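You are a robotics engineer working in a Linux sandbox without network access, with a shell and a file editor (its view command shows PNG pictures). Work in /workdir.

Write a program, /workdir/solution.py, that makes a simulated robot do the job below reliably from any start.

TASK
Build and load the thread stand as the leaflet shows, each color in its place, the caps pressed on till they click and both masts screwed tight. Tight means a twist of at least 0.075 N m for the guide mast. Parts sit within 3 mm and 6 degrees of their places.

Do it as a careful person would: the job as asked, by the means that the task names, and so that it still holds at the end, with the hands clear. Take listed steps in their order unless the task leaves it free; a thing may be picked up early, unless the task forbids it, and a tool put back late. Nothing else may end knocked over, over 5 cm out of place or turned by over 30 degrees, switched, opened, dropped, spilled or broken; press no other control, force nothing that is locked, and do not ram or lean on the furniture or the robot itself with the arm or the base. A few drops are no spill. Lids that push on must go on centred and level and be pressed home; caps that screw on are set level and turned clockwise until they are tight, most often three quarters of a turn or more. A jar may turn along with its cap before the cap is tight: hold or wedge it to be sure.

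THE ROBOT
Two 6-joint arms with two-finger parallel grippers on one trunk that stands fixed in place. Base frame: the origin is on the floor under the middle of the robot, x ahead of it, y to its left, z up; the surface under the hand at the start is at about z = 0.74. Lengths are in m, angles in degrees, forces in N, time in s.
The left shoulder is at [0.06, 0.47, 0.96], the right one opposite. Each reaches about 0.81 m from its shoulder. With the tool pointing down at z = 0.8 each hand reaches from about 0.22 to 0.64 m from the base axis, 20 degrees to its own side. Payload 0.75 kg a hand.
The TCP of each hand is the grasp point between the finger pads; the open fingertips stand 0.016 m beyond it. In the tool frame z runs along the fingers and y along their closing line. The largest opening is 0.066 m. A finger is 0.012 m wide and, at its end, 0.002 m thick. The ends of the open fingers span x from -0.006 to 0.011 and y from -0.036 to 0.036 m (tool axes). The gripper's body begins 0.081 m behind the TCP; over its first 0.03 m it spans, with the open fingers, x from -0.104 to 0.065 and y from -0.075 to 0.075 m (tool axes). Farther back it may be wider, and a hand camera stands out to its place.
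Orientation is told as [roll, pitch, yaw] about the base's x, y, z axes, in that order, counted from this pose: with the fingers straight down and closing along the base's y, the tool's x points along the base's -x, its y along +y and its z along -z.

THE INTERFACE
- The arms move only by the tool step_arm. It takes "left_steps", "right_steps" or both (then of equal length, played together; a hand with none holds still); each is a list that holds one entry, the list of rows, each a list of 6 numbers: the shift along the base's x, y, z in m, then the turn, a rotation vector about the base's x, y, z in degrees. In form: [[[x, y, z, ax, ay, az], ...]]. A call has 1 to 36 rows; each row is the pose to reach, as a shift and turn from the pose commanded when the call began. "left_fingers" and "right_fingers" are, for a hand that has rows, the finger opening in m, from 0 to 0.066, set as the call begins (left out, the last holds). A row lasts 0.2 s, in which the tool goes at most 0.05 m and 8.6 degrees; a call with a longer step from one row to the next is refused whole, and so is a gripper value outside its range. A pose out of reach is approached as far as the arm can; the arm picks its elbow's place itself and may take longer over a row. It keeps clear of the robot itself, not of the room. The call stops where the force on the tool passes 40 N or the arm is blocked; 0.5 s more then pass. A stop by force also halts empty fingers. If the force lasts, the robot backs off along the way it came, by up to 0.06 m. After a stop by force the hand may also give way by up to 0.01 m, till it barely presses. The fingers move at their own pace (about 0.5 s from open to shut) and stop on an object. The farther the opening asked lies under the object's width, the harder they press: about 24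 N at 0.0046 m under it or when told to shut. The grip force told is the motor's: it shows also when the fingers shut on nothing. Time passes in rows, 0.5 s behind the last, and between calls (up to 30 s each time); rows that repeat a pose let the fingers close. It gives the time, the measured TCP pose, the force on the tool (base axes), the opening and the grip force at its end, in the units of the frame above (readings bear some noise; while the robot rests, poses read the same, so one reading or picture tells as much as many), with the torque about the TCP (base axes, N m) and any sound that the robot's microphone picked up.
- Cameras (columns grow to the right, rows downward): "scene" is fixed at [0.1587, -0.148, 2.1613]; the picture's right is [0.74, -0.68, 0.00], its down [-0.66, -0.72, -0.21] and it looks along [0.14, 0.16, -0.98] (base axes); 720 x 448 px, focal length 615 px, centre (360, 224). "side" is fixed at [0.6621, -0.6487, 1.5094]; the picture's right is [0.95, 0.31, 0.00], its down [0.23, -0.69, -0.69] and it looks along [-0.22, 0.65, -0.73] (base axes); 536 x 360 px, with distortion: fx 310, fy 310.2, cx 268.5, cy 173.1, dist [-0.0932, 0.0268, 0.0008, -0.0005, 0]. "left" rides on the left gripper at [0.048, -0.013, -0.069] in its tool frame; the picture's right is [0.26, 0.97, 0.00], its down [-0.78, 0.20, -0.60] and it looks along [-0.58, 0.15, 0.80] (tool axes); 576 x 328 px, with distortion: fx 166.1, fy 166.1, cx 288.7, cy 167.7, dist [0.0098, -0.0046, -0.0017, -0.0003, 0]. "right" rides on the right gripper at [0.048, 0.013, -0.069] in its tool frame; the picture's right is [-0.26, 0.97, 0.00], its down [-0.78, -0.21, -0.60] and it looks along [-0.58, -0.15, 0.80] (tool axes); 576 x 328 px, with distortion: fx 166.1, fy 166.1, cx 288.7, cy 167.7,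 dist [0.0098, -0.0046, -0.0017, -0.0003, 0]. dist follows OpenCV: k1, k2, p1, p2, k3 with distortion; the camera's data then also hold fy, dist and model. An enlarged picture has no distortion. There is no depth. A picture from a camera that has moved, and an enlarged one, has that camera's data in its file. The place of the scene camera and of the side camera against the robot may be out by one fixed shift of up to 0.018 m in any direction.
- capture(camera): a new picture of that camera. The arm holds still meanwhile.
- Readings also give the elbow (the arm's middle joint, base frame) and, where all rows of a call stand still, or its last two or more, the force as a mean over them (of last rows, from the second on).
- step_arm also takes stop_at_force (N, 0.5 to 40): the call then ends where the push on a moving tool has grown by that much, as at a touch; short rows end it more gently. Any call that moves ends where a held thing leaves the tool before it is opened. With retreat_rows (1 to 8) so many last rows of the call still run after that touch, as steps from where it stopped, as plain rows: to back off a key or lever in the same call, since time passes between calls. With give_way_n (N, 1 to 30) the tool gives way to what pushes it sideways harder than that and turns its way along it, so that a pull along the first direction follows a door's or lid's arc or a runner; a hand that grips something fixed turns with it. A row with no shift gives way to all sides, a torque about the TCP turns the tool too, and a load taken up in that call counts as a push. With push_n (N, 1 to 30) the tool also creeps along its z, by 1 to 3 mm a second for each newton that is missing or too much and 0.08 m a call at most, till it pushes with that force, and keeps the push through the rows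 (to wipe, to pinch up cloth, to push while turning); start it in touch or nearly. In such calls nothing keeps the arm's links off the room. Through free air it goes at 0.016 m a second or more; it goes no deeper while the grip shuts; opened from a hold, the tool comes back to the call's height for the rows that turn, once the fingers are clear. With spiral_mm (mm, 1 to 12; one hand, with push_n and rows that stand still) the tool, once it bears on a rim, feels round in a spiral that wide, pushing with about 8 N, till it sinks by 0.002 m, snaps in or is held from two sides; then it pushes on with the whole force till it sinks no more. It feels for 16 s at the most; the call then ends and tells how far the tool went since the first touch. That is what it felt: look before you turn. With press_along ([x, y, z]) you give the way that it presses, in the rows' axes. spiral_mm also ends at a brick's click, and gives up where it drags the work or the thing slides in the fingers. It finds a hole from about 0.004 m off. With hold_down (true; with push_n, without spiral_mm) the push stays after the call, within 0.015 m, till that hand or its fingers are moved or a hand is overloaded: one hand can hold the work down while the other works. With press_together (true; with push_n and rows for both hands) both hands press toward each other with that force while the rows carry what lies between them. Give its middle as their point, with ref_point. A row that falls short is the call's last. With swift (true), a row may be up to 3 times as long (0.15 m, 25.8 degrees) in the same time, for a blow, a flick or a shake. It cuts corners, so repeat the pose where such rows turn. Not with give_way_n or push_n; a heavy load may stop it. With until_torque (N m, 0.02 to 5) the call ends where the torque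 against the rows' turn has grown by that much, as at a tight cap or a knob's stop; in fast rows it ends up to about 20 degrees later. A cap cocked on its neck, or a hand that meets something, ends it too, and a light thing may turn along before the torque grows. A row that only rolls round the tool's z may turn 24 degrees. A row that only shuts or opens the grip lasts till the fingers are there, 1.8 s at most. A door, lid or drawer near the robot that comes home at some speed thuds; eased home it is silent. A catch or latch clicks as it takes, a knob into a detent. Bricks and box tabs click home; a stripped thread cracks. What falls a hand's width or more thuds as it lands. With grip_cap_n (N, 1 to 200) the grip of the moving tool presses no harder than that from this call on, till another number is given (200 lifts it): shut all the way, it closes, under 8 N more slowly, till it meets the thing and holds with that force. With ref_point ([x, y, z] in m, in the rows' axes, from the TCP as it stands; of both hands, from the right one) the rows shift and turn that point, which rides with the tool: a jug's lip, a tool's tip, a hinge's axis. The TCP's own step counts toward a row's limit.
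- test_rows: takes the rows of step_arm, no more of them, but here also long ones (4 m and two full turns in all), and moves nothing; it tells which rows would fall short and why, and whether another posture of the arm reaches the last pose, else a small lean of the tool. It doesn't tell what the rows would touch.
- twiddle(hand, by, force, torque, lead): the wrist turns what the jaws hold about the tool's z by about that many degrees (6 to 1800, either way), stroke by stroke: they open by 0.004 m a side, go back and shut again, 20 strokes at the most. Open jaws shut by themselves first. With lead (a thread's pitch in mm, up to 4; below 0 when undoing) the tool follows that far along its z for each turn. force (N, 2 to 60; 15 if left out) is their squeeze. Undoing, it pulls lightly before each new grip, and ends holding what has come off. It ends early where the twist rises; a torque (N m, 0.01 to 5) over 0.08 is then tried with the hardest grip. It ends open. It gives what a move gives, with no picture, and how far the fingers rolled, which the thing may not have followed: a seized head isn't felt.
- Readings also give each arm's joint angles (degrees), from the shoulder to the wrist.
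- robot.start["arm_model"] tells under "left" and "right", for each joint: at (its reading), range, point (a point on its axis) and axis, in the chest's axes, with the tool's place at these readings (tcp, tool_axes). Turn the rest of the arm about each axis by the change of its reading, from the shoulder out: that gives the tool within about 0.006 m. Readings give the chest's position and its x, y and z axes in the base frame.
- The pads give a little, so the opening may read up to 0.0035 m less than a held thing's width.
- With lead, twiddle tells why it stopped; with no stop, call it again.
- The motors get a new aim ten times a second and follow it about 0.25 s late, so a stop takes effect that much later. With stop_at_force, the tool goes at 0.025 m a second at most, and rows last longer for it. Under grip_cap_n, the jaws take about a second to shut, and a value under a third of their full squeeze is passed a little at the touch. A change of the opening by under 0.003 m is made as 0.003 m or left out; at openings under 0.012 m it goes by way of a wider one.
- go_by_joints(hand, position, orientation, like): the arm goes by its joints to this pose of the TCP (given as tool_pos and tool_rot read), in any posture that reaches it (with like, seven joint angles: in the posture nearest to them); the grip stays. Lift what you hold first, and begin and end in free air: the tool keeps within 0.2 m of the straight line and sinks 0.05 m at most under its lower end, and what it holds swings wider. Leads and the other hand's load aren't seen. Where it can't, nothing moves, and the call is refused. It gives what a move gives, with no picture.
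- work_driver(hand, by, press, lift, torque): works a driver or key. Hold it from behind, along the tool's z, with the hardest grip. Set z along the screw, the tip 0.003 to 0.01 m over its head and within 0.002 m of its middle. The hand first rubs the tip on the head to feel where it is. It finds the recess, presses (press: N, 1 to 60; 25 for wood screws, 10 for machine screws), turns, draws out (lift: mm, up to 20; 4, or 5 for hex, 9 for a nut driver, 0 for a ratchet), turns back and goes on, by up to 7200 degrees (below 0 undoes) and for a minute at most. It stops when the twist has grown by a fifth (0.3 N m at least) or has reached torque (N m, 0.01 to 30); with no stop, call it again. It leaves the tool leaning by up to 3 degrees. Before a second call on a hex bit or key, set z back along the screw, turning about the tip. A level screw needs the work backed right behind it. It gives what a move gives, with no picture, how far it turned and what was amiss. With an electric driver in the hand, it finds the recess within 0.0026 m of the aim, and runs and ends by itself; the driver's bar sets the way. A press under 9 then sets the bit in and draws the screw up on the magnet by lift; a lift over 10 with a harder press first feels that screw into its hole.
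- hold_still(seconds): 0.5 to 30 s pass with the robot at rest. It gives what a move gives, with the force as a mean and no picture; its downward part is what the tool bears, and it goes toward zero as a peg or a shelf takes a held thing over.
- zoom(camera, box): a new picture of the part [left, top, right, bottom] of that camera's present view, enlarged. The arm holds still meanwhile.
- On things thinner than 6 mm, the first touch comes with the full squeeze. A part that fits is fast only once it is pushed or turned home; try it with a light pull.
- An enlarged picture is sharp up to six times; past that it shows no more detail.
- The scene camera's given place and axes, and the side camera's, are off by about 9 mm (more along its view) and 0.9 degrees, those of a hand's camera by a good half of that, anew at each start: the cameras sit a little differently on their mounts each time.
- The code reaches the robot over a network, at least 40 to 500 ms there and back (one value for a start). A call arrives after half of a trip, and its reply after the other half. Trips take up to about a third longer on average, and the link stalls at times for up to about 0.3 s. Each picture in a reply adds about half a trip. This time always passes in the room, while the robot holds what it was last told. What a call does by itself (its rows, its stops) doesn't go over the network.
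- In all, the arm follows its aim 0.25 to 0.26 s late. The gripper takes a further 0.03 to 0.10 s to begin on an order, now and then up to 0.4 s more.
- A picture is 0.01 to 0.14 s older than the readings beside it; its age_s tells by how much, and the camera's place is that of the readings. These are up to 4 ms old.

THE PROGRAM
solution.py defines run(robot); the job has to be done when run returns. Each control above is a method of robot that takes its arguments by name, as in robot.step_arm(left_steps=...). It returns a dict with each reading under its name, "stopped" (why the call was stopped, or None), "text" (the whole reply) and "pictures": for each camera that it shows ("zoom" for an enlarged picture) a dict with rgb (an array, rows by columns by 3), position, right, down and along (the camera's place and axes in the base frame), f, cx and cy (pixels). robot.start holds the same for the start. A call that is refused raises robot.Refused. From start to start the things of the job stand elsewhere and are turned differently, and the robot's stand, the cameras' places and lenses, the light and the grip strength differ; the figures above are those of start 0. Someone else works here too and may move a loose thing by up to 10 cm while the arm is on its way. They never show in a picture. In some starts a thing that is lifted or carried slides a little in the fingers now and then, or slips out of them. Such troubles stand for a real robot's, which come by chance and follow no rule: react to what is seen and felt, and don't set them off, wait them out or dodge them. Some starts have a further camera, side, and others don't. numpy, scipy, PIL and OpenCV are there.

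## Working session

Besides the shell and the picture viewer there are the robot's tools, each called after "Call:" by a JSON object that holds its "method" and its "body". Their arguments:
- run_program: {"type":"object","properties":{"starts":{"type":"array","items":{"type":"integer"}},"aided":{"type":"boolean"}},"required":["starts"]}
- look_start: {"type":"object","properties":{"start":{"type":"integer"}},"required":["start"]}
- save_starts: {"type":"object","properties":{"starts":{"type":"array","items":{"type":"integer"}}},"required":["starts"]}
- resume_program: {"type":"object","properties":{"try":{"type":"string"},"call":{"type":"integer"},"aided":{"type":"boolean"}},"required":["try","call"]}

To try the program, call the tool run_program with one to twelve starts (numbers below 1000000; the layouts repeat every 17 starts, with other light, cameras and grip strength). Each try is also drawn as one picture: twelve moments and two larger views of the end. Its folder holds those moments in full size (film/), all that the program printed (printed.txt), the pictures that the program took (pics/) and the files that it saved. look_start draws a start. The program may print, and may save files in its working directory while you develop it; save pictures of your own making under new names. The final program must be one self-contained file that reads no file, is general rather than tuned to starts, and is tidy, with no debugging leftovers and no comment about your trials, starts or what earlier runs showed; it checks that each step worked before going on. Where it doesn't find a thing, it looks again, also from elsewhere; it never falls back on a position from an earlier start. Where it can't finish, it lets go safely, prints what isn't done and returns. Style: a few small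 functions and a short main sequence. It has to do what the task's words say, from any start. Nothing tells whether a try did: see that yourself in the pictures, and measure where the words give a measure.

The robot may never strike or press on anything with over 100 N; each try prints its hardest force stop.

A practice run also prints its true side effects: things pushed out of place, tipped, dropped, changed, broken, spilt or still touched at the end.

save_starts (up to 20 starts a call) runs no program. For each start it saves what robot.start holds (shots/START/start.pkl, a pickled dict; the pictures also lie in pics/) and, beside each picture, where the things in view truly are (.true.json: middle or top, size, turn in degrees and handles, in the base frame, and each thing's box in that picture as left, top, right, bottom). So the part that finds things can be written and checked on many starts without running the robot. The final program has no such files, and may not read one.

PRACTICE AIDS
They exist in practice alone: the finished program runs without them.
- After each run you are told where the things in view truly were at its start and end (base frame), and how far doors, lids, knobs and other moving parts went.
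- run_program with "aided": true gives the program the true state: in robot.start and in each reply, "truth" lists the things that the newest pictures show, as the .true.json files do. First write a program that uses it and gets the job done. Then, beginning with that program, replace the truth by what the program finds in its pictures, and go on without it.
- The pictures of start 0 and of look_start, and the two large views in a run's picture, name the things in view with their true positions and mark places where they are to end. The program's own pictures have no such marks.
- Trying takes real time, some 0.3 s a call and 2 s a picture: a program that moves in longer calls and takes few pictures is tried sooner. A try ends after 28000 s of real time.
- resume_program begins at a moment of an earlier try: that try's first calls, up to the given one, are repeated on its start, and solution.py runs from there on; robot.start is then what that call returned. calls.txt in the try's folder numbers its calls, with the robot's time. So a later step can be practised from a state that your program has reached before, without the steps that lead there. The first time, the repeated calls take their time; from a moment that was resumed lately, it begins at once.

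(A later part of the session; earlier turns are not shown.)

```bash
cd /workdir; ls; ls src dev runs; wc -l src/* dev/*.py
```

```text
dev
pics
runs
shots
solution.py
src
start0
dev:
build.py
core.py
dims.py
lib0.py
mont.py
t_collect.py
trace.py
vis0.py

runs:
002_start0
003_start0
004_start2
005_start2
006_start2
007_start2
008_start2
009_start2
010_start2

src:
10_geometry.py
20_parts.py
30_kinematics.py
40_vision.py
50_world.py
60_robot.py
  186 src/10_geometry.py
   41 src/20_parts.py
   63 src/30_kinematics.py
  119 src/40_vision.py
  155 src/50_world.py
  105 src/60_robot.py
   15 dev/build.py
  719 dev/core.py
   26 dev/dims.py
   86 dev/lib0.py
   11 dev/mont.py
   22 dev/t_collect.py
   50 dev/trace.py
  141 dev/vis0.py
 1739 total
```

```bash
cd /workdir; cat src/10_geometry.py src/20_parts.py src/30_kinematics.py
```

```text
"""Builds and loads the thread stand.

Edge models of the parts are fitted to enlarged pictures. One Kalman filter turns these fits into the
places of all things and into the errors of the arms and cameras; the arms are steered by that estimate.
"""
from functools import lru_cache

import cv2
import numpy as np
from scipy.spatial.transform import Rotation

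MM, DEG = 0.001, np.pi / 180
TABLE = 0.74
UP = np.array([0.0, 0.0, 1.0])
norm = np.linalg.norm


class Failed(Exception):
    """A step didn't work."""


# ---------------------------------------------------------------- frames and solids

def frame(p=(0, 0, 0), R=np.eye(3)):
    T = np.eye(4)
    T[:3, :3], T[:3, 3] = R, p
    return T


def inv(T):
    return frame(-T[:3, :3].T @ T[:3, 3], T[:3, :3].T)


def put(T, points):
    return np.asarray(points) @ T[:3, :3].T + T[:3, 3]


def turn(vector):
    return cv2.Rodrigues(np.asarray(vector, float))[0]


def twist(x):
    return frame(x[:3], turn(x[3:6]))


def untwist(T):
    return np.r_[T[:3, 3], Rotation.from_matrix(T[:3, :3]).as_rotvec()]


def unit(v):
    return v / (norm(v, axis=-1, keepdims=True) + 1e-12)


def raised(T, height):
    return frame([0, 0, height]) @ T


def jacobian(f, x, columns=None, step=1e-5):
    value = f(x)
    J = np.zeros((len(value), len(x)))
    for i in range(len(x)) if columns is None else columns:
        nudged = x.copy()
        nudged[i] += step
        J[:, i] = (f(nudged) - value) / step
    return value, J


class Lathe:
    """A solid turned about z, from its (radius, height) profile in mm; rims are further visible circles."""

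    def __init__(self, profile, rims=(), at=(0, 0, 0)):
        profile = np.reshape(profile, (-1, 2)) * MM
        self.at = np.array(at) * MM
        self.circles = np.r_[profile, np.reshape(rims, (-1, 2)) * MM]
        bands = np.c_[profile[:-1], profile[1:]]
        self.bands = bands[bands[:, 3] > bands[:, 1]]

    def edges(self, eye, gap):
        """Points and tangents of its circles and of its outline as seen from eye."""
        eye, found = eye - self.at, []
        for r, z in self.circles:
            a = np.linspace(0, 2 * np.pi, max(10, int(2 * np.pi * r / gap)), endpoint=False)
            found.append(np.c_[r * np.cos(a), r * np.sin(a), z + 0 * a, -np.sin(a), np.cos(a), 0 * a])
        for r0, z0, r1, z1 in self.bands:
            cos = (r0 + (r1 - r0) / (z1 - z0) * (eye[2] - z0)) / (norm(eye[:2]) + 1e-9)
            if abs(cos) < 1 and z1 - z0 > 0.7 * gap:
                for a in np.arctan2(eye[1], eye[0]) + np.arccos(cos) * np.array([1, -1]):
                    out = np.array([np.cos(a), np.sin(a), 0])
                    found.append(along(r0 * out + z0 * UP, r1 * out + z1 * UP, gap))
        return np.vstack(found) + np.r_[self.at, 0, 0, 0]

    def hides(self, eye, points, grow):
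        """Which of the points lie behind it."""
        d, p = eye - points + 1e-9, points - self.at
        r0, z0, r1, z1 = self.bands.T[:, :, None]
        ta, tb = (z0 - grow - p[:, 2]) / d[:, 2], (z1 + grow - p[:, 2]) / d[:, 2]
        first, last = np.maximum(np.minimum(ta, tb), 0), np.minimum(np.maximum(ta, tb), 1)
        slope = (r1 - r0) / (z1 - z0)
        r, dr = r0 + grow + slope * (p[:, 2] - z0), slope * d[:, 2]
        a = d[:, 0] ** 2 + d[:, 1] ** 2 - dr ** 2
        b = p[:, 0] * d[:, 0] + p[:, 1] * d[:, 1] - r * dr
        c = p[:, 0] ** 2 + p[:, 1] ** 2 - r ** 2
        nearest = np.clip(-b / np.maximum(a, 1e-12), first, np.maximum(first, last))
        inside = np.min([a * t * t + 2 * b * t + c for t in (first, last, nearest)], 0) < 0
        return ((first < last) & inside).any(0)

    def distance(self, points):
        p = points - self.at
        r0, z0, r1, z1 = self.bands.T[:, :, None]
        z = np.clip(p[:, 2], z0, z1)
        out = np.hypot(p[:, 0], p[:, 1]) - r0 - (r1 - r0) * (z - z0) / (z1 - z0)
        return np.hypot(np.maximum(out, 0), p[:, 2] - z).min(0, initial=1.0)

    def surface(self, gap):
        rings = [np.zeros((0, 3))]
        for r0, z0, r1, z1 in self.bands:
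            a = np.linspace(0, 2 * np.pi, max(6, int(2 * np.pi * r0 / gap)), endpoint=False)
            for t in np.linspace(0, 1, 2 + int((z1 - z0) / gap)):
                r = r0 + t * (r1 - r0)
                rings.append(np.c_[r * np.cos(a), r * np.sin(a), z0 + t * (z1 - z0) + 0 * a])
        return np.vstack(rings) + self.at


class Wedge:
    """A solid between two upright rectangles (x0, x1, y0, y1, z) in mm."""

    def __init__(self, low, high):
        self.corners = np.array([[[[x, y, e[4]] for x in e[:2]] for y in e[2:4]] for e in (low, high)]) * MM
        faces = [np.take(self.corners, side, axis) for axis in range(3) for side in range(2)]
        normals = unit(np.array([np.cross(f[1, 1] - f[0, 0], f[1, 0] - f[0, 1]) for f in faces]))
        middles = np.array([f.mean((0, 1)) for f in faces])
        self.normals = normals * np.sign(((middles - middles.mean(0)) * normals).sum(1))[:, None]
        self.offsets = (self.normals * middles).sum(1)

    def edges(self, eye, gap):
        ends = [np.moveaxis(self.corners, axis, 2).reshape(4, 2, 3) for axis in range(3)]
        return np.vstack([along(a, b, 1.5 * gap) for a, b in np.vstack(ends)])

    def hides(self, eye, points, grow):
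        rate = (eye - points) @ self.normals.T + 1e-12
        t = (self.offsets + grow - points @ self.normals.T) / rate
        return np.where(rate < 0, t, 0).max(1, initial=0) < np.where(rate > 0, t, 1).min(1, initial=1)

    def distance(self, points):
        return norm(np.maximum(points @ self.normals.T - self.offsets, 0), axis=1)

    def surface(self, gap):
        grid = self.corners
        for axis in range(3):
            a, b = np.split(grid, 2, axis)
            steps = np.linspace(0, 1, 2 + int(norm(b - a, axis=-1).max() / gap))
            grid = np.concatenate([a + t * (b - a) for t in steps], axis)
        shell = np.ones(grid.shape[:3], bool)
        shell[1:-1, 1:-1, 1:-1] = False
        return grid[shell]


def box(x0, x1, y0, y1, z0, z1):
    return Wedge((x0, x1, y0, y1, z0), (x0, x1, y0, y1, z1))


def along(a, b, gap):
    n = max(1, int(norm(b - a) / gap + 0.3))
    return np.c_[a + np.outer((np.arange(n) + 0.5) / n, b - a), np.tile(unit(b - a), (n, 1))]


class Shape:
    """A union of solids."""

    def __init__(self, *solids):
        self.solids = solids
        self.points = np.vstack([s.surface(9 * MM) for s in solids])
        self.middle = (self.points.min(0) + self.points.max(0)) / 2
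        self.radius = norm(self.points - self.middle, axis=1).max()

    def hides(self, eye, points, grow=-0.15 * MM):
        return np.any([s.hides(eye, points, grow) for s in self.solids], 0)

    def edges(self, eye, gap):
        found = np.vstack([s.edges(eye, gap) for s in self.solids])
        found = found[~self.hides(eye, found[:, :3])]
        return found[:, :3], found[:, 3:]

    def distance(self, points):
        return np.min([s.distance(points) for s in self.solids], 0)


# ---------------------------------------------------------------- the parts, each with its origin under its middle

BASE_TOP = 20
CONE_HOLES = [(35, 70), (35, 0), (35, -70)]
SPOOL_HOLES = [(-35, 70), (-35, -70)]
MAST_STUDS = [(35, 128), (35, -128)]
BOBBIN_STUD = (-35, 0)
BLOCK_HOLES = {'cone pin': [(25, 50), (25, 0), (25, -50)], 'spool pin': [(-25, 25), (-25, -25)]}

SHAPES = {
    'base': Shape(box(-70, 70, -150, 150, 0, BASE_TOP),
                  *[Lathe([], [(5.3, BASE_TOP)], (x, y, 0)) for x, y in CONE_HOLES + SPOOL_HOLES],
                  *[Lathe([(3.3, 0), (3.3, 17)], at=(x, y, BASE_TOP)) for x, y in MAST_STUDS],
                  Lathe([(2.8, 0), (2.8, 14)], at=(*BOBBIN_STUD, BASE_TOP))),
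    'block': Shape(box(-50, 50, -75, 75, 0, 25),
                   *[Lathe([], [(5.5, 25)], (x, y, 0)) for holes in BLOCK_HOLES.values() for x, y in holes]),
    'cone pin': Shape(Lathe([(3.2, 0), (4, 1), (4, 89), (3.2, 90)])),
    'spool pin': Shape(Lathe([(3.2, 0), (4, 1), (4, 65), (3, 65), (3, 75), (2, 76)])),
    'seat': Shape(Lathe([(23, 0), (23, 4), (12.3, 4), (8.7, 32)], [(4.4, 32)])),
    'cone': Shape(Lathe([(20.5, 0), (20.5, 4), (14.5, 61), (11.5, 66), (7.4, 66), (7.4, 70)], [(5.3, 70)])),
    'reel': Shape(Lathe([(16, 0), (16, 2.5), (15, 2.5), (15, 47.5), (16, 47.5), (16, 50)], [(5, 50)])),
    'cap': Shape(Lathe([(16, 0), (16, 3), (7.5, 3), (7.5, 14.2), (6.7, 15)], [(3.1, 15)])),
    'bobbin': Shape(Lathe([(10.25, 0), (10.25, 0.8), (9.2, 0.8), (9.2, 11.2), (10.25, 11.2), (10.25, 12)], [(3.6, 12)])),
    'mast': Shape(Lathe([(16, 0), (16, 14), (7, 20), (7, 160), (4, 160), (4, 174)])),
    'guide': Shape(box(-11, 11, -142, 142, 0, 9), *[Lathe([], [(4.6, 9)], (0, y, 0)) for _, y in MAST_STUDS],
                   *[Lathe([], [(2.8, 9)], (0, y, 0)) for y in (-70, -35, 0, 35, 70)]),
}

OPEN = 0.066
PALM = [box(-22, 22, -75, 75, -101, -74), box(-42, 14, -27, 27, -150, -100), box(-30, 30, -40, 40, -215, -140),
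        box(-160, -40, -26, 26, -138, -82), box(20, 65, -28, 28, -97, -68)]


def fingers(width, sides=(1, -1)):
    """The solids of the fingers at this opening, in the tool's frame."""
    half = width / MM / 2
    cuts = [(-22, 22, 7.5, 27, -76), (-29, 28, 7, 27, -53), (-23, 26, 5.5, 27, -38), (-2.5, 8.5, 0, 2, 16)]
    return [Wedge(*[(x0, x1, s * (half + y0), s * (half + y1), z) for x0, x1, y0, y1, z in pair])
            for s in sides for pair in zip(cuts, cuts[1:])]


# ---------------------------------------------------------------- kinematics

SIDE = {'left': 1, 'right': -1}
OTHER = {'left': 'right', 'right': 'left'}
SHOULDER = {hand: np.array([0.06, 0.47 * side, 0.96]) for hand, side in SIDE.items()}
UPPER, FOREARM, WRIST = np.array([0.06, 0, 0.3]), 0.3, 0.1997
FLANGE = np.array([[0, 0, 1.0], [0, 1, 0], [-1, 0, 0]])
DOWN = np.diag([-1.0, 1, -1])
LIMITS = np.array([[-170, 170], [-95, 65], [24, 165], [-150, 150], [-95, 118], [-168, 168]]) * DEG

# An arm's errors: joint zeros, their passing changes, the shoulder's place, link lengths, the camera's seat.
ZEROS, DRIFT, STAND, LINKS, SEAT = slice(0, 6), slice(6, 12), slice(12, 18), slice(18, 20), slice(20, 26)
DRIFT_SPREAD = np.array([0.04, 0.05, 0.06, 0.15, 0.15, 0.15]) * DEG
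ARM_SPREAD = np.r_[np.array([1, 1, 1.2, 3, 3, 3]) * DEG, DRIFT_SPREAD, [8 * MM] * 3, [0.3 * DEG] * 3,
                   [1.5 * MM] * 2, [4 * MM] * 3, [0.5 * DEG] * 3]
NO_ERRORS = np.zeros(len(ARM_SPREAD))


def about(axis, angle):
    return turn(np.eye(3)[axis] * angle)


def links(hand, q, errors=NO_ERRORS):
    """Elbow, wrist and tool pose at the joint readings q."""
    q = q + errors[ZEROS] + errors[DRIFT]
    R = turn(errors[STAND][3:]) @ about(2, q[0]) @ about(1, q[1])
    elbow = SHOULDER[hand] + errors[STAND][:3] + R @ (UPPER + errors[LINKS][0] * UP)
    R = R @ about(1, q[2] - np.pi / 2)
    wrist = elbow + R[:, 0] * (FOREARM + errors[LINKS][1])
    R = R @ about(0, q[3]) @ about(1, q[4]) @ about(0, q[5]) @ FLANGE
    return elbow, wrist, frame(wrist + WRIST * R[:, 2], R)


def forward(hand, q, errors=NO_ERRORS):
    return links(hand, q, errors)[2]


def backward(hand, T, like=np.zeros(6)):
    """The joints of the ideal arm for a tool pose, with the wrist nearest to like; stretched if out of reach."""
    w = T[:3, 3] - WRIST * T[:3, 2] - SHOULDER[hand]
    upper, crank = norm(UPPER), np.arctan2(UPPER[0], UPPER[2])
    bend = np.arccos(np.clip((w @ w - upper ** 2 - FOREARM ** 2) / (2 * upper * FOREARM), -1, 1))
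    waist = np.arctan2(w[1], w[0])
    lean = np.arctan2(norm(w[:2]), w[2]) - np.arctan2(FOREARM * np.sin(bend), upper + FOREARM * np.cos(bend))
    M = (about(2, waist) @ about(1, lean + bend - np.pi / 2)).T @ T[:3, :3] @ FLANGE.T
    s = 1 if np.cos(np.arctan2(M[1, 0], -M[2, 0]) - like[3]) > 0 else -1
    return np.array([waist, lean - crank, bend + crank, np.arctan2(s * M[1, 0], -s * M[2, 0]),
                     s * np.arccos(np.clip(M[0, 0], -1, 1)), np.arctan2(s * M[0, 1], s * M[0, 2])])


def joint_room(q):
    return min((q - LIMITS[:, 0]).min(), (LIMITS[:, 1] - q).min())


def leaning(heading, tilt):
    """The tool's axes when it leans by tilt from straight down toward the heading."""
    return about(2, heading) @ about(1, -tilt) @ DOWN


def bearing(hand, p):
    return np.arctan2(p[1] - SHOULDER[hand][1], p[0] - SHOULDER[hand][0])
```

```bash
cd /workdir; cat src/40_vision.py src/50_world.py
```

```text
# ---------------------------------------------------------------- pictures

def camera_pose(picture):
    U, _, V = np.linalg.svd(np.c_[picture['right'], picture['down'], picture['along']])
    return frame(picture['position'], U @ V)


class View:
    """A picture without distortion; poses given to it are in the camera's frame."""

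    def __init__(self, camera, picture):
        self.camera, self.f = camera, picture['f']
        self.centre = np.array([picture['cx'], picture['cy']]) - 0.5
        self.rgb = picture['rgb']
        self.lab = cv2.cvtColor(self.rgb.astype(np.float32) / 255, cv2.COLOR_RGB2Lab)
        self.size = np.array(self.rgb.shape[1::-1])
        self.tensors = {}

    def pixels(self, points):
        return self.centre + self.f * points[..., :2] / np.maximum(points[..., 2:], 1e-3)

    def shows(self, uv):
        return (uv > 3).all(-1) & (uv < self.size - 4).all(-1)

    def contrast(self, uv, normals, blur):
        """The step in colour across the normals (n, 2) at the pixels uv (n, k, 2)."""
        if blur not in self.tensors:
            self.tensors[blur] = edge_tensor(self.lab, blur)
        xx, xy, yy = np.moveaxis(cv2.remap(self.tensors[blur], uv.astype(np.float32), None, cv2.INTER_LINEAR), 2, 0)
        nx, ny = normals[:, :1], normals[:, 1:]
        across = xx * nx * nx + 2 * xy * nx * ny + yy * ny * ny
        return np.sqrt(np.maximum(3 * across - 2 * (xx + yy), 0))

    def outline(self, shape, C, hiders=(), gap=4):
        """The shape's visible edge points, with their pixels and normals."""
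        eye = inv(C)[:3, 3]
        points, tangents = shape.edges(eye, gap * norm(eye - shape.middle) / self.f)
        seen = put(C, points)
        uv = self.pixels(seen)
        keep = (seen[:, 2] > 0.01) & self.shows(uv)
        for other, pose, grow in hiders:
            back = inv(pose)
            keep[keep] = ~other.hides(back[:3, 3], put(back, seen[keep]), grow)
        way = unit(self.pixels(put(C, points + 1e-4 * tangents)) - uv)
        return points[keep], uv[keep], np.c_[-way[:, 1], way[:, 0]][keep]

    def match(self, uv, normals, reach, blur):
        """The nearest clear edge along each normal, and a weight for it."""
        k = np.arange(-int(2 * reach) - 1, int(2 * reach) + 2) / 2
        e = self.contrast(uv[:, None] + k[:, None] * normals[:, None], normals, blur)
        inner = e[:, 1:-1]
        merit = np.minimum(inner, 10 + 0.2 * inner) * np.exp(-(k[1:-1] / reach) ** 2)
        merit *= (inner > e[:, :-2]) & (inner >= e[:, 2:])
        i, j = np.arange(len(uv)), merit.argmax(1) + 1
        a, b, c = e[i, j - 1], e[i, j], e[i, j + 1]
        found = merit.max(1) > 0
        offset = np.where(found, k[j] + 0.25 * (a - c) / np.minimum(a - 2 * b + c, -1e-6), 0)
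        return uv + offset[:, None] * normals, found * np.clip((b - 1.5) / 5, 0, 1)

    def slide(self, uv, normals, spread):
        """The most likely shifts of a whole outline whose place has this covariance in pixels."""
        reach = np.minimum(3.5 * np.sqrt(np.diag(spread)) + 2, 130)
        blur = 1.0 if reach.max() < 14 else 1.5 if reach.max() < 35 else 2.5
        shifts = np.stack(np.meshgrid(*[np.arange(-int(r / blur), int(r / blur) + 1) * blur for r in reach]), -1)
        flat, few = shifts.reshape(-1, 2), slice(None, None, 1 + len(uv) // 200)
        merit = np.minimum(self.contrast(uv[few, None] + flat, normals[few], blur), 10).mean(0)
        merit *= np.exp(-0.015 * (flat @ np.linalg.inv(spread + np.eye(2)) * flat).sum(1))
        merit = merit.reshape(shifts.shape[:2]).astype(np.float32)
        peaks = (merit == cv2.dilate(merit, np.ones((5, 5)))) & (merit >= 0.8 * merit.max())
        return shifts[peaks][np.argsort(-merit[peaks])[:3]]


def edge_tensor(lab, blur):
    smooth = cv2.GaussianBlur(lab, (0, 0), blur) * np.float32([1, 1.5, 1.5]) * (blur / 13)
    gx, gy = cv2.Scharr(smooth, -1, 1, 0), cv2.Scharr(smooth, -1, 0, 1)
    return np.dstack([(gx * gx).sum(2), (gx * gy).sum(2), (gy * gy).sum(2)])


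def pixel_slopes(view, C, points):
    """How the points' pixels move with a small twist of their frame: (n, 2, 6)."""
    seen = put(C, points)
    moves = np.stack([np.broadcast_to(a, points.shape) for a in np.eye(3)] + [np.cross(a, points) for a in np.eye(3)], 1)
    moves = moves @ C[:3, :3].T
    slopes = (moves[..., :2] - moves[..., 2:] * (seen[:, :2] / seen[:, 2:])[:, None]) * view.f / seen[:, None, 2:]
    return slopes.transpose(0, 2, 1)


def refine(view, shape, C, prior, x, hiders, reaches):
    """Pulls the pose C @ twist(x) onto the edges. Gives x, the picture's information and the share that fits."""
    for reach in reaches:
        points, uv, normals = view.outline(shape, C @ twist(x), hiders)
        if len(points) < 12:
            return x, np.zeros((6, 6)), 0.0
        edge, weight = view.match(uv, normals, reach, 1.5 if reach > 4 else 1.0)
        J = (pixel_slopes(view, C @ twist(x), points) * normals[:, :, None]).sum(1)
        off, step = ((edge - uv) * normals).sum(1), np.zeros(6)
        for scale in (0.7, 0.4, 0.3, 0.3):
            w = weight / (1 + ((off - J @ step) / (scale * reach)) ** 2)
            H = J.T @ (J * w[:, None])
            step = np.linalg.solve(H + prior, J.T @ (w * off) - prior @ x)
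        x = untwist(twist(x) @ twist(step))
    return x, H, np.mean(weight * (abs(off - J @ step) < 1))


def fit(view, shape, C, spread, hiders=()):
    """Fits a shape that is expected at the pose C with this covariance; as refine, but searches first."""
    points, uv, normals = view.outline(shape, C, hiders)
    if len(points) < 12:
        return np.zeros(6), np.zeros((6, 6)), 0.0
    slopes = pixel_slopes(view, C, points)
    J, prior = slopes.mean(0), np.linalg.inv(spread)
    gain = spread @ J.T @ np.linalg.inv(J @ spread @ J.T + 0.1 * np.eye(2))
    rest = np.sqrt(np.einsum('nai,ij,naj->n', slopes, spread - gain @ J @ spread, slopes).mean())
    reaches = [r for r in (12, 8, 5) if r < 2.5 * rest] + [3, 2.5, 2, 2]
    fits = [refine(view, shape, C, prior, gain @ shift, hiders, reaches)
            for shift in view.slide(uv, normals, J @ spread @ J.T)]
    return max(fits, key=lambda f: f[2] * np.exp(-0.01 * f[0] @ prior @ f[0]))


# ---------------------------------------------------------------- the estimate of arms, cameras and things

def spread(flat, height, tilt, yaw=0.01):
    """Standard deviations of a pose, from mm and degrees."""
    return np.r_[np.array([flat, flat, height]) * MM, np.array([tilt, tilt, yaw]) * DEG]


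class Thing:
    def __init__(self, kind, pose, at, colour=None):
        self.kind, self.pose, self.at, self.colour = kind, pose, at, colour
        self.shape = SHAPES.get(kind)
        self.hand = None
        self.done = False

    def __str__(self):
        return f'{self.colour} {self.kind}' if self.colour else self.kind


class World:
    """An extended Kalman filter. A held thing's pose is kept in its tool's frame."""

    def __init__(self, scene_pose):
        self.x, self.P = np.zeros(0), np.zeros((0, 0))
        self.arm = {hand: self.extend(ARM_SPREAD) for hand in SIDE}
        self.scene, self.scene_pose = self.extend(spread(12, 16, 0.9, 0.9)), scene_pose
        self.q, self.width, self.mount, self.things = {}, {}, {}, []

    def extend(self, deviations):
        at = np.arange(len(deviations)) + len(self.x)
        self.x, self.P = np.pad(self.x, (0, len(at))), np.pad(self.P, (0, len(at)))
        self.P[at, at] = deviations ** 2
        return at

    def add(self, kind, pose, deviations, colour=None):
        self.things.append(Thing(kind, pose, self.extend(deviations), colour))
        return self.things[-1]

    def all(self, kind):
        return [t for t in self.things if t.kind == kind]

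    def tool(self, hand, x=None):
        return forward(hand, self.q[hand], (self.x if x is None else x)[self.arm[hand]])

    def camera(self, name, x=None):
        x = self.x if x is None else x
        if name == 'scene':
            return self.scene_pose @ twist(x[self.scene])
        return self.tool(name, x) @ self.mount[name] @ twist(x[self.arm[name]][SEAT])

    def own(self, thing, x=None):
        return thing.pose @ twist((self.x if x is None else x)[thing.at])

    def pose(self, thing, x=None):
        return self.tool(thing.hand, x) @ self.own(thing, x) if thing.hand else self.own(thing, x)

    def columns(self, *items):
        """The entries of the state that these things and cameras depend on."""
        names = {i.hand if isinstance(i, Thing) else i for i in items} - {None}
        return np.concatenate([self.arm.get(n, self.scene) for n in names] + [i.at for i in items if isinstance(i, Thing)])

    def joints(self, hand, T, like=np.zeros(6)):
        """The joint readings at which the tool truly has the pose T."""
        errors, aim = self.x[self.arm[hand]], T
        for _ in range(4):
            q = backward(hand, aim, like)
            aim = T @ inv(forward(hand, q, errors)) @ forward(hand, q)
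        return backward(hand, aim, like)

    def moved(self, hand, q):
        """Takes new joint readings; the passing joint errors fade as the arm moves."""
        keep = np.exp(-abs(q - self.q.get(hand, q)).max() / (25 * DEG))
        at = self.arm[hand][DRIFT]
        self.x[at] *= keep
        self.P[at] *= keep
        self.P[:, at] *= keep
        self.P[at, at] += (1 - keep ** 2) * DRIFT_SPREAD ** 2
        self.q[hand] = q

    def loosen(self, thing, deviations):
        self.P[thing.at, thing.at] += deviations ** 2

    def relate(self, thing, pose_of, items, deviations, hand=None):
        """Gives the thing a new pose that follows from the items, with some more doubt."""
        pose = pose_of(self.x)
        _, J = jacobian(lambda x: untwist(inv(pose) @ pose_of(x)), self.x, self.columns(*items))
        F = np.eye(len(self.x))
        F[thing.at] = J
        self.P = F @ self.P @ F.T
        thing.pose, thing.hand, self.x[thing.at] = pose, hand, 0
        self.loosen(thing, deviations)

    def update(self, measure, columns, H, h):
        """Takes a measurement of measure(x) in information form: matrix H and vector h."""
        x = self.x
        for _ in range(2):
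            value, G = jacobian(measure, x, columns)
            K = self.P @ G.T @ np.linalg.inv(np.eye(len(H)) + H @ G @ self.P @ G.T)
            x = self.x + K @ (h - H @ (value + G @ (self.x - x)))
        P = self.P - K @ H @ G @ self.P
        self.x, self.P = x, (P + P.T) / 2

    def insist(self, measure, items, deviations):
        """Takes the knowledge that measure(x) is about zero."""
        self.update(measure, self.columns(*items), np.diag(np.asarray(deviations) ** -2.0), np.zeros(len(deviations)))

    def hand_shape(self, hand):
        return hand_shape(round(self.width[hand], 3))

    def hiders(self, camera, thing):
        """All that may stand between the camera and the thing."""
        back = inv(self.camera(camera))
        found = [(t.shape, back @ self.pose(t), 0.5 * MM) for t in self.things if t is not thing]
        for hand in SIDE:
            shape = finger_shape(round(self.width[hand], 3)) if hand == camera else self.hand_shape(hand)
            found.append((shape, back @ self.tool(hand), 1.5 * MM))
        return found

    def expected(self, camera, pose_of, items):
        """A pose in the camera's frame, its covariance, and its deviation as a function of the state."""
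        C = inv(self.camera(camera)) @ pose_of(self.x)
        deviation = lambda x: untwist(inv(self.camera(camera, x) @ C) @ pose_of(x))
        _, G = jacobian(deviation, self.x, self.columns(camera, *items))
        return C, G @ self.P @ G.T, deviation

    def observe(self, view, shape, pose_of, items, hiders, least):
        """Fits a shape in the view and, if at least this share of it fits, takes the fit in."""
        C, S, deviation = self.expected(view.camera, pose_of, items)
        ray = put(inv(C), [0, 0, 0]) - shape.middle
        floor = np.diag(spread(0.08, 0.08, 0.1, 0.1) ** 2)
        floor[:3, :3] += np.outer(ray, ray) * 0.003 ** 2
        x, H, share = fit(view, shape, C, S + floor, hiders)
        surprise = np.sqrt(x @ np.linalg.solve(S + floor, x))
        trace('see', view, shape, C, x, hiders, share, surprise, items)  # DEV
        if share < least:
            return False
        soften = np.linalg.inv(np.eye(6) + H @ floor)
        self.update(deviation, self.columns(view.camera, *items), soften @ H,
                    soften @ (H @ x + np.linalg.solve(S + floor, x)))
        return True

    def see(self, view, thing, least=0.3):
        return self.observe(view, thing.shape, lambda x: self.pose(thing, x), [thing],
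                            self.hiders(view.camera, thing), least)


@lru_cache(None)
def finger_shape(width):
    return Shape(*fingers(width))


@lru_cache(None)
def hand_shape(width):
    return Shape(*PALM, *fingers(width))
```

```bash
cd /workdir; cat src/60_robot.py dev/build.py dev/trace.py dev/t_collect.py dev/mont.py
```

```text
# ---------------------------------------------------------------- driving the robot

PLAY = np.array([0.17, 1.1, 0.4, 0.2, 0.25, 0.2]) * DEG   # friction holds a joint this far either side of its rest
SAG = np.array([0, -1.2, -0.35, 0, -0.1, 0]) * DEG        # the mean of command minus reading


class Rig:
    """The robot together with the estimate of its world."""

    def __init__(self, robot):
        self.robot, start = robot, robot.start
        self.lens = {name: start['pictures'][name] for name in ('scene', 'left', 'right')}
        self.world = World(camera_pose(self.lens['scene']))
        self.slack = {hand: np.zeros(6) for hand in SIDE}
        self.take(start)
        for hand in SIDE:
            self.world.mount[hand] = inv(forward(hand, self.world.q[hand])) @ camera_pose(self.lens[hand])

    def take(self, reply):
        """Takes in the readings of a reply."""
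        self.reading = reply
        for hand, side in SIDE.items():
            R = Rotation.from_euler('xyz', reply[hand + '_tool_rot'], degrees=True).as_matrix() @ DOWN
            coarse = np.delete(reply[hand + '_joint angles'], 2) * DEG * [-side, 1, 1, -side, 1, -side]
            self.world.moved(hand, polish(hand, frame(reply[hand + '_tool_pos'], R), coarse))
            self.world.width[hand] = reply[hand + '_width']
        return reply

    def call(self, tool, **arguments):
        try:
            return self.take(getattr(self.robot, tool)(**arguments))
        except self.robot.Refused as refusal:
            raise Failed(f'{tool} was refused: {refusal}')

    def drive(self, hand, path, width=None, rest=1, pace=1.0, ease=True, **options):
        """Moves through joint readings. With ease the commands are led by what friction will hold back."""
        world, commands = self.world, []
        at, slack = world.q[hand], self.slack[hand]
        for q in path:
            lead = np.where(abs(q - at) > 0.01 * DEG, np.sign(q - at) * PLAY, slack) if ease else slack
            first, last = at + SAG + slack, q + SAG + lead
            if ease and abs(lead - slack).max() > 0.3 * DEG and abs(q - at).max() < 6 * DEG:
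                first = at + SAG + lead
                commands.append(first)
            commands += list(np.linspace(first, last, 1 + row_count(hand, first, last, pace))[1:])
            at, slack = q, lead
        commands += commands[-1:] * rest
        if width is not None:
            options[hand + '_fingers'] = float(width)
        while commands:
            batch, commands = commands[:36], commands[36:]
            before = world.q[hand] + SAG + self.slack[hand] if path is not None else before
            path, origin = None, forward(hand, before)
            rows = [row(origin, forward(hand, c)) for c in batch]
            reply = self.call('step_arm', **{hand + '_steps': [rows]}, **options)
            before = batch[-1]
            self.slack[hand] = np.clip(before - SAG - world.q[hand], -PLAY, PLAY)
            trace('drive', hand, before - SAG - world.q[hand], at - world.q[hand], reply)  # DEV
            if reply['stopped']:
                self.slack[hand] = np.zeros(6)
                break
        return reply

    def picture(self, camera, points=None, margin=0.0):
        """An enlarged picture around points of the world, or the whole view."""
        lens, world = self.lens[camera], self.world
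        size = np.array(lens['rgb'].shape[1::-1])
        middle, half = size / 2, size / 2
        if points is not None:
            seen = put(inv(world.camera(camera)), points)
            depth = np.maximum(seen[:, 2:], 0.02)
            uv = np.array([lens['cx'], lens['cy']]) + lens['f'] * seen[:, :2] / depth
            low = np.clip((uv - lens['f'] * margin / depth).min(0), 0, size)
            high = np.clip((uv + lens['f'] * margin / depth).max(0), 0, size)
            half = size / 2 * np.clip(((high - low) / size).max(), 1 / 6, 1)
            middle = np.clip((low + high) / 2, half, size - half)
        corners = [int(round(v)) for v in np.r_[middle - half, middle + half]]
        picture = self.robot.zoom(camera=camera, box=corners)['pictures']['zoom']
        if camera in SIDE:
            world.moved(camera, polish(camera, camera_pose(picture) @ inv(world.mount[camera]), world.q[camera]))
        return View(camera, picture)


def polish(hand, T, q):
    """The joints near q that give the pose T as read, which is finer than the angles as read."""
    scale = np.r_[[1 / (0.05 * MM)] * 3, [1 / (0.03 * DEG)] * 3]
    for _ in range(2):
        off, J = jacobian(lambda q: scale * untwist(inv(T) @ forward(hand, q)), q)
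        q = q - np.linalg.solve(J.T @ J + np.eye(6) / DEG ** 2, J.T @ off)
    return q


def row(origin, T):
    turned = Rotation.from_matrix(T[:3, :3] @ origin[:3, :3].T).as_rotvec(degrees=True)
    return [float(v) for v in np.r_[T[:3, 3] - origin[:3, 3], turned]]


def row_count(hand, a, b, pace):
    poses = [forward(hand, q) for q in np.linspace(a, b, 7)]
    steps = np.array([untwist(inv(p) @ n) for p, n in zip(poses, poses[1:])]) * 6
    most = max(norm(steps[:, :3], axis=1).max() / 0.045, norm(steps[:, 3:], axis=1).max() / (8 * DEG),
               abs(b - a).max() / (10 * DEG))
    return int(most / pace) + 1

import sys, glob, re
"build.py [test.py | final]: joins src/*.py into solution.py (and dev/core.py for offline use)"
src = ''.join(open(f).read() for f in sorted(glob.glob('/workdir/src/*.py')))
arg = sys.argv[1] if len(sys.argv) > 1 else None
tr = open('/workdir/dev/trace.py').read()
open('/workdir/dev/core.py', 'w').write(src + tr)
if arg == 'final':
    out = ''.join(l for l in src.splitlines(True) if not l.rstrip().endswith('# DEV')).rstrip() + '\n'
elif arg == 'core':
    sys.exit()
else:
    out = src + tr + (open(arg).read() if arg else '') + '\nrun = spied(run)\n'
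compile(out, 'solution.py', 'exec')
open('/workdir/solution.py', 'w').write(out)
print(len(out.splitlines()), 'lines')

# ---- dev only
import pickle, time, os, sys, traceback
np.set_printoptions(linewidth=220, suppress=True, precision=2)
TR = dict(n=0, calls=0, t0=time.time(), log=[], verbose=1, pics=0)
def fmt(x): return '[' + ' '.join('%.1f' % v for v in x) + ']'
def trace(kind, *a):
    if kind == 'see':
        view, shape, C, x, hiders, share, surprise, items = a
        TR['n'] += 1
        name = str(items[0]).replace(' ', '_') if items else 'x'
        uv0 = view.outline(shape, C, hiders, 9)[1]; uv = view.outline(shape, C @ twist(x), hiders, 6)[1]
        print('   see %d %s %s f%d n%d share %.2f sur %.1f d%s r%s' % (TR['n'], view.camera, name, view.f, len(uv), share, surprise, fmt(x[:3] / MM), fmt(x[3:] / DEG)))
        if TR.get('draw', 1):
            im = view.rgb.copy()
            for u, col in ((uv0, (255, 0, 0)), (uv, (0, 255, 0))):
                for p in u: cv2.circle(im, tuple(int(c) for c in p * 16), 11, col, -1, cv2.LINE_AA, 4)
            cv2.putText(im, '%d %s %s %.2f' % (TR['n'], view.camera, name, share), (4, 16), 0, .55, (0, 255, 255), 1, cv2.LINE_AA)
            cv2.imwrite(TR.get('dir', '') + 'see_%04d.jpg' % TR['n'], im[..., ::-1], [cv2.IMWRITE_JPEG_QUALITY, 88])
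    elif kind == 'drive':
        hand, slack, err, r = a
        if TR['verbose'] > 1 or r['stopped']:
            print('   drive #%d %s t%.0f slack %s err %s F %s w %.1f %s' % (TR['calls'], hand[0], r['clock'], np.round(slack / DEG, 2), np.round(err / DEG, 2), fmt(r[hand + '_ft_force']), r[hand + '_width'] / MM, r['stopped'] or ''))
    else:
        print('#%d' % TR['calls'], kind, *a)
class Spy:
    "records every call; pictures are kept as png bytes"
    def __init__(s, robot):
        s.robot, s.start, s.Refused = robot, robot.start, robot.Refused
        TR['log'].append(('start', {}, s.pack(robot.start)))
    def pack(s, r):
        r = dict(r)
        r['pictures'] = {k: {**p, 'rgb': cv2.imencode('.jpg', p['rgb'], [cv2.IMWRITE_JPEG_QUALITY, 97, cv2.IMWRITE_JPEG_SAMPLING_FACTOR, cv2.IMWRITE_JPEG_SAMPLING_FACTOR_444])[1]} for k, p in r.get('pictures', {}).items()}
        return r
    def __getattr__(s, name):
        def f(**k):
            r = getattr(s.robot, name)(**k); TR['calls'] += 1
            TR['log'].append((name, k, s.pack(r)))
            if 'truth' in r: TR['truth'] = r['truth']
            return r
        return f
def unpack(r):
    r = dict(r); r['pictures'] = {k: {**p, 'rgb': cv2.imdecode(p['rgb'], 1)} for k, p in r['pictures'].items()}; return r
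def spied(main):
    def run(robot):
        try: main(Spy(robot))
        except Exception: traceback.print_exc(file=sys.stdout)
        finally:
            pickle.dump(TR['log'], open('log.pkl', 'wb')); print('real time %.0f s, cpu %.0f s, calls %d' % (time.time() - TR['t0'], time.process_time(), TR['calls']))
    return run
def run(robot):
    TR['verbose']=2
    rig=Rig(robot); w=rig.world
    truth=[t for t in robot.start['truth'] if t['name']=='thread stand base'][0]
    for h,s in SIDE.items():
        for wd in (.066,.03):
            rig.drive(h,[w.q[h]],width=wd,rest=3)
            rig.picture(h,put(w.tool(h),[[0,-wd/2-.01,0],[0,wd/2+.01,0],[0,0,.02]]),.012)
        rig.drive(h,[np.array([-s*90,-35,130,0,85,0])*DEG],width=.066)
    rig.picture('scene')
    for x in (.39,.62):
        for y in (-.52,-.26,0,.26,.52):
            rig.picture('scene',np.array([[x,y,TABLE]]),.155)
    rig.picture('scene',np.array([[.87,truth['centre'][1],.85]]),.17)
    c=np.array(truth['centre'])
    for h,s in SIDE.items():
        for head,tilt,dist,dy in ((0,25,.17,0),(50,20,.15,.05),(-45,20,.15,0),(10,45,.14,0),(-25,0,.12,.09),(35,5,.2,.1)):
            R=leaning(bearing(h,c)+s*head*DEG,tilt*DEG); T=frame(c+[0,s*dy,0]-R@[.0,0,dist],R)
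            while joint_room(backward(h,T))<0: T[:3,3]+=.01*unit(SHOULDER[h]-T[:3,3])
            rig.drive(h,[backward(h,T)],rest=2)
            rig.picture(h,c+np.array([[x,y,0] for x in (-.07,.07) for y in (-.15,.15)]),.02)
        rig.drive(h,[np.array([-s*90,-35,130,0,85,0])*DEG])
import sys
from PIL import Image
# mont.py out cols scale files...
out,cols,scale=sys.argv[1],int(sys.argv[2]),float(sys.argv[3])
ims=[Image.open(f).convert('RGB') for f in sys.argv[4:]]
ims=[i.resize((int(i.width*scale),int(i.height*scale)),Image.LANCZOS) for i in ims]
w=max(i.width for i in ims);h=max(i.height for i in ims)
rows=(len(ims)+cols-1)//cols
M=Image.new('RGB',(w*cols,h*rows))
for k,i in enumerate(ims): M.paste(i,((k%cols)*w,(k//cols)*h))
M.save(out)
```

```bash
cd /workdir; ls runs/010_start2 runs/010_start2/pics | head -80; ls runs/005_start2/pics | head -80; cat runs/010_start2/printed.txt | head -60
```

```text
runs/010_start2:
calls.txt
film
film.png
log.pkl
pics
printed.txt
solution.py

runs/010_start2/pics:
000_left.json
000_left.png
000_right.json
000_right.png
000_scene.json
000_scene.png
000_side.json
000_side.png
002_zoom.json
002_zoom.png
004_zoom.json
004_zoom.png
008_zoom.json
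008_zoom.png
010_zoom.json
010_zoom.png
013_zoom.json
013_zoom.png
014_zoom.json
014_zoom.png
015_zoom.json
015_zoom.png
016_zoom.json
016_zoom.png
017_zoom.json
017_zoom.png
018_zoom.json
018_zoom.png
019_zoom.json
019_zoom.png
020_zoom.json
020_zoom.png
021_zoom.json
021_zoom.png
022_zoom.json
022_zoom.png
023_zoom.json
023_zoom.png
024_zoom.json
024_zoom.png
026_zoom.json
026_zoom.png
029_zoom.json
029_zoom.png
031_zoom.json
031_zoom.png
034_zoom.json
034_zoom.png
036_zoom.json
036_zoom.png
039_zoom.json
039_zoom.png
043_zoom.json
043_zoom.png
045_zoom.json
045_zoom.png
048_zoom.json
048_zoom.png
050_zoom.json
050_zoom.png
053_zoom.json
053_zoom.png
055_zoom.json
055_zoom.png
000_left.json
000_left.png
000_right.json
000_right.png
000_scene.json
000_scene.png
000_side.json
000_side.png
004_scene.json
004_scene.png
005_side.json
005_side.png
006_zoom.json
006_zoom.png
007_zoom.json
007_zoom.png
008_zoom.json
008_zoom.png
009_zoom.json
009_zoom.png
010_zoom.json
010_zoom.png
011_zoom.json
011_zoom.png
012_zoom.json
012_zoom.png
016_left.json
016_left.png
017_zoom.json
017_zoom.png
018_zoom.json
018_zoom.png
023_left.json
023_left.png
024_zoom.json
024_zoom.png
025_zoom.json
025_zoom.png
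030_left.json
030_left.png
031_zoom.json
031_zoom.png
032_zoom.json
032_zoom.png
037_left.json
037_left.png
038_zoom.json
038_zoom.png
039_zoom.json
039_zoom.png
045_left.json
045_left.png
046_zoom.json
046_zoom.png
047_zoom.json
047_zoom.png
053_left.json
053_left.png
054_zoom.json
054_zoom.png
055_zoom.json
055_zoom.png
060_left.json
060_left.png
061_zoom.json
061_zoom.png
062_zoom.json
062_zoom.png
067_left.json
067_left.png
068_zoom.json
068_zoom.png
069_zoom.json
069_zoom.png
074_left.json
074_left.png
075_zoom.json
075_zoom.png
076_zoom.json
076_zoom.png
   drive #1 l t1 slack [ 0.    0.03 -0.02  0.   -0.01  0.  ] err [ 0.    0.03 -0.02  0.   -0.01  0.  ] F [-2.5 2.1 -2.6] w 66.0 
   drive #3 l t3 slack [ 0.    0.05 -0.03  0.    0.02  0.  ] err [-0.    0.02 -0.01  0.    0.03  0.  ] F [-1.4 0.5 -0.7] w 30.0 
   drive #5 l t6 slack [-0.04 -0.22  0.18 -0.2   0.29  0.35] err [ 0.13  0.88 -0.22 -0.2   0.54  0.15] F [0.9 -6.6 4.1] w 66.0 
   drive #6 r t8 slack [ 0.  0. -0. -0.  0.  0.] err [ 0.  0. -0. -0.  0.  0.] F [-1.2 -0.3 -0.9] w 66.0 
   drive #8 r t10 slack [ 0.   -0.02 -0.02  0.14  0.05 -0.01] err [ 0.   -0.02 -0.02  0.14  0.05 -0.01] F [-0.6 -1.1 -0.7] w 30.0 
   drive #10 r t13 slack [-0.16  0.34  0.07  0.31  0.14 -0.74] err [-0.33  1.44 -0.33  0.11  0.39 -0.54] F [0.1 7.6 3.2] w 66.0 
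   drive #23 l t18 slack [ 0.61  0.84  0.23 -0.94 -1.22  0.98] err [ 0.44 -0.26  0.63 -0.74 -0.97  1.18] F [-7.4 6.3 1.9] w 66.0 
   drive #25 l t20 slack [-0.2   0.21  0.57 -0.26  0.24  0.02] err [-0.03 -0.89  0.97 -0.46 -0.01  0.22] F [-5.9 9.8 -0.8] w 66.0 
   drive #27 l t24 slack [-0.14 -0.13  0.84  0.3   0.25 -0.27] err [-0.31 -1.23  1.24  0.5   0.   -0.47] F [-1.7 1.4 2.8] w 66.0 
   drive #29 l t27 slack [-0.49 -2.02  0.62 -4.7  -0.18  4.62] err [-0.32 -0.92  0.22 -4.5   0.07  4.42] F [6.5 -5.8 -4.8] w 66.0 
   drive #31 l t30 slack [ 0.2   0.21  0.73 -0.16 -0.36 -0.33] err [ 0.03 -0.89  1.13 -0.36 -0.61 -0.13] F [-9.2 7.0 -0.6] w 66.0 
   drive #33 l t33 slack [-0.52 -2.43  1.22  0.52 -0.1  -0.96] err [-0.35 -1.33  0.82  0.32 -0.35 -0.76] F [12.1 -9.2 -0.1] w 66.0 
   drive #35 l t36 slack [ 0.28  0.59  0.6  -0.02 -0.03  0.94] err [ 0.45  1.69  0.2   0.18 -0.28  0.74] F [1.3 -7.7 1.3] w 66.0 
   drive #36 r t40 slack [-0.37  0.29  0.2   0.74 -0.34 -0.36] err [-0.2  -0.81  0.6   0.54 -0.09 -0.16] F [-7.4 -8.7 -0.3] w 66.0 
   drive #38 r t43 slack [ 0.16  0.24  0.22 -0.42  0.27  0.3 ] err [-0.01 -0.86  0.62 -0.22  0.02  0.1 ] F [-7.1 -12.1 -0.4] w 66.0 
   drive #40 r t46 slack [-0.02  0.88 -1.12  0.05  1.19  0.14] err [ 0.15 -0.22 -0.72 -0.15  0.94  0.34] F [-15.6 -14.6 -2.7] w 66.0 
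   drive #42 r t50 slack [ 0.11 -1.43  0.91 -2.49 -0.6   2.72] err [-0.06 -0.33  0.51 -2.29 -0.35  2.52] F [5.2 8.8 -5.5] w 66.0 
   drive #44 r t54 slack [-0.11  1.79 -2.17  0.18  1.55 -0.12] err [ 0.06  0.69 -1.77 -0.02  1.3   0.08] F [-13.8 -14.8 -1.7] w 66.0 
   drive #46 r t57 slack [ 0.21 -1.89  1.31  0.24 -0.71  0.17] err [ 0.04 -0.79  0.91  0.44 -0.96 -0.03] F [6.3 7.6 -2.2] w 66.0 
   drive #48 r t61 slack [ 0.59  0.82  1.09  0.29 -0.96  0.12] err [ 0.42  1.92  0.69  0.09 -0.71  0.32] F [1.4 7.0 4.1] w 66.0 
real time 49 s, cpu 1 s, calls 48
```

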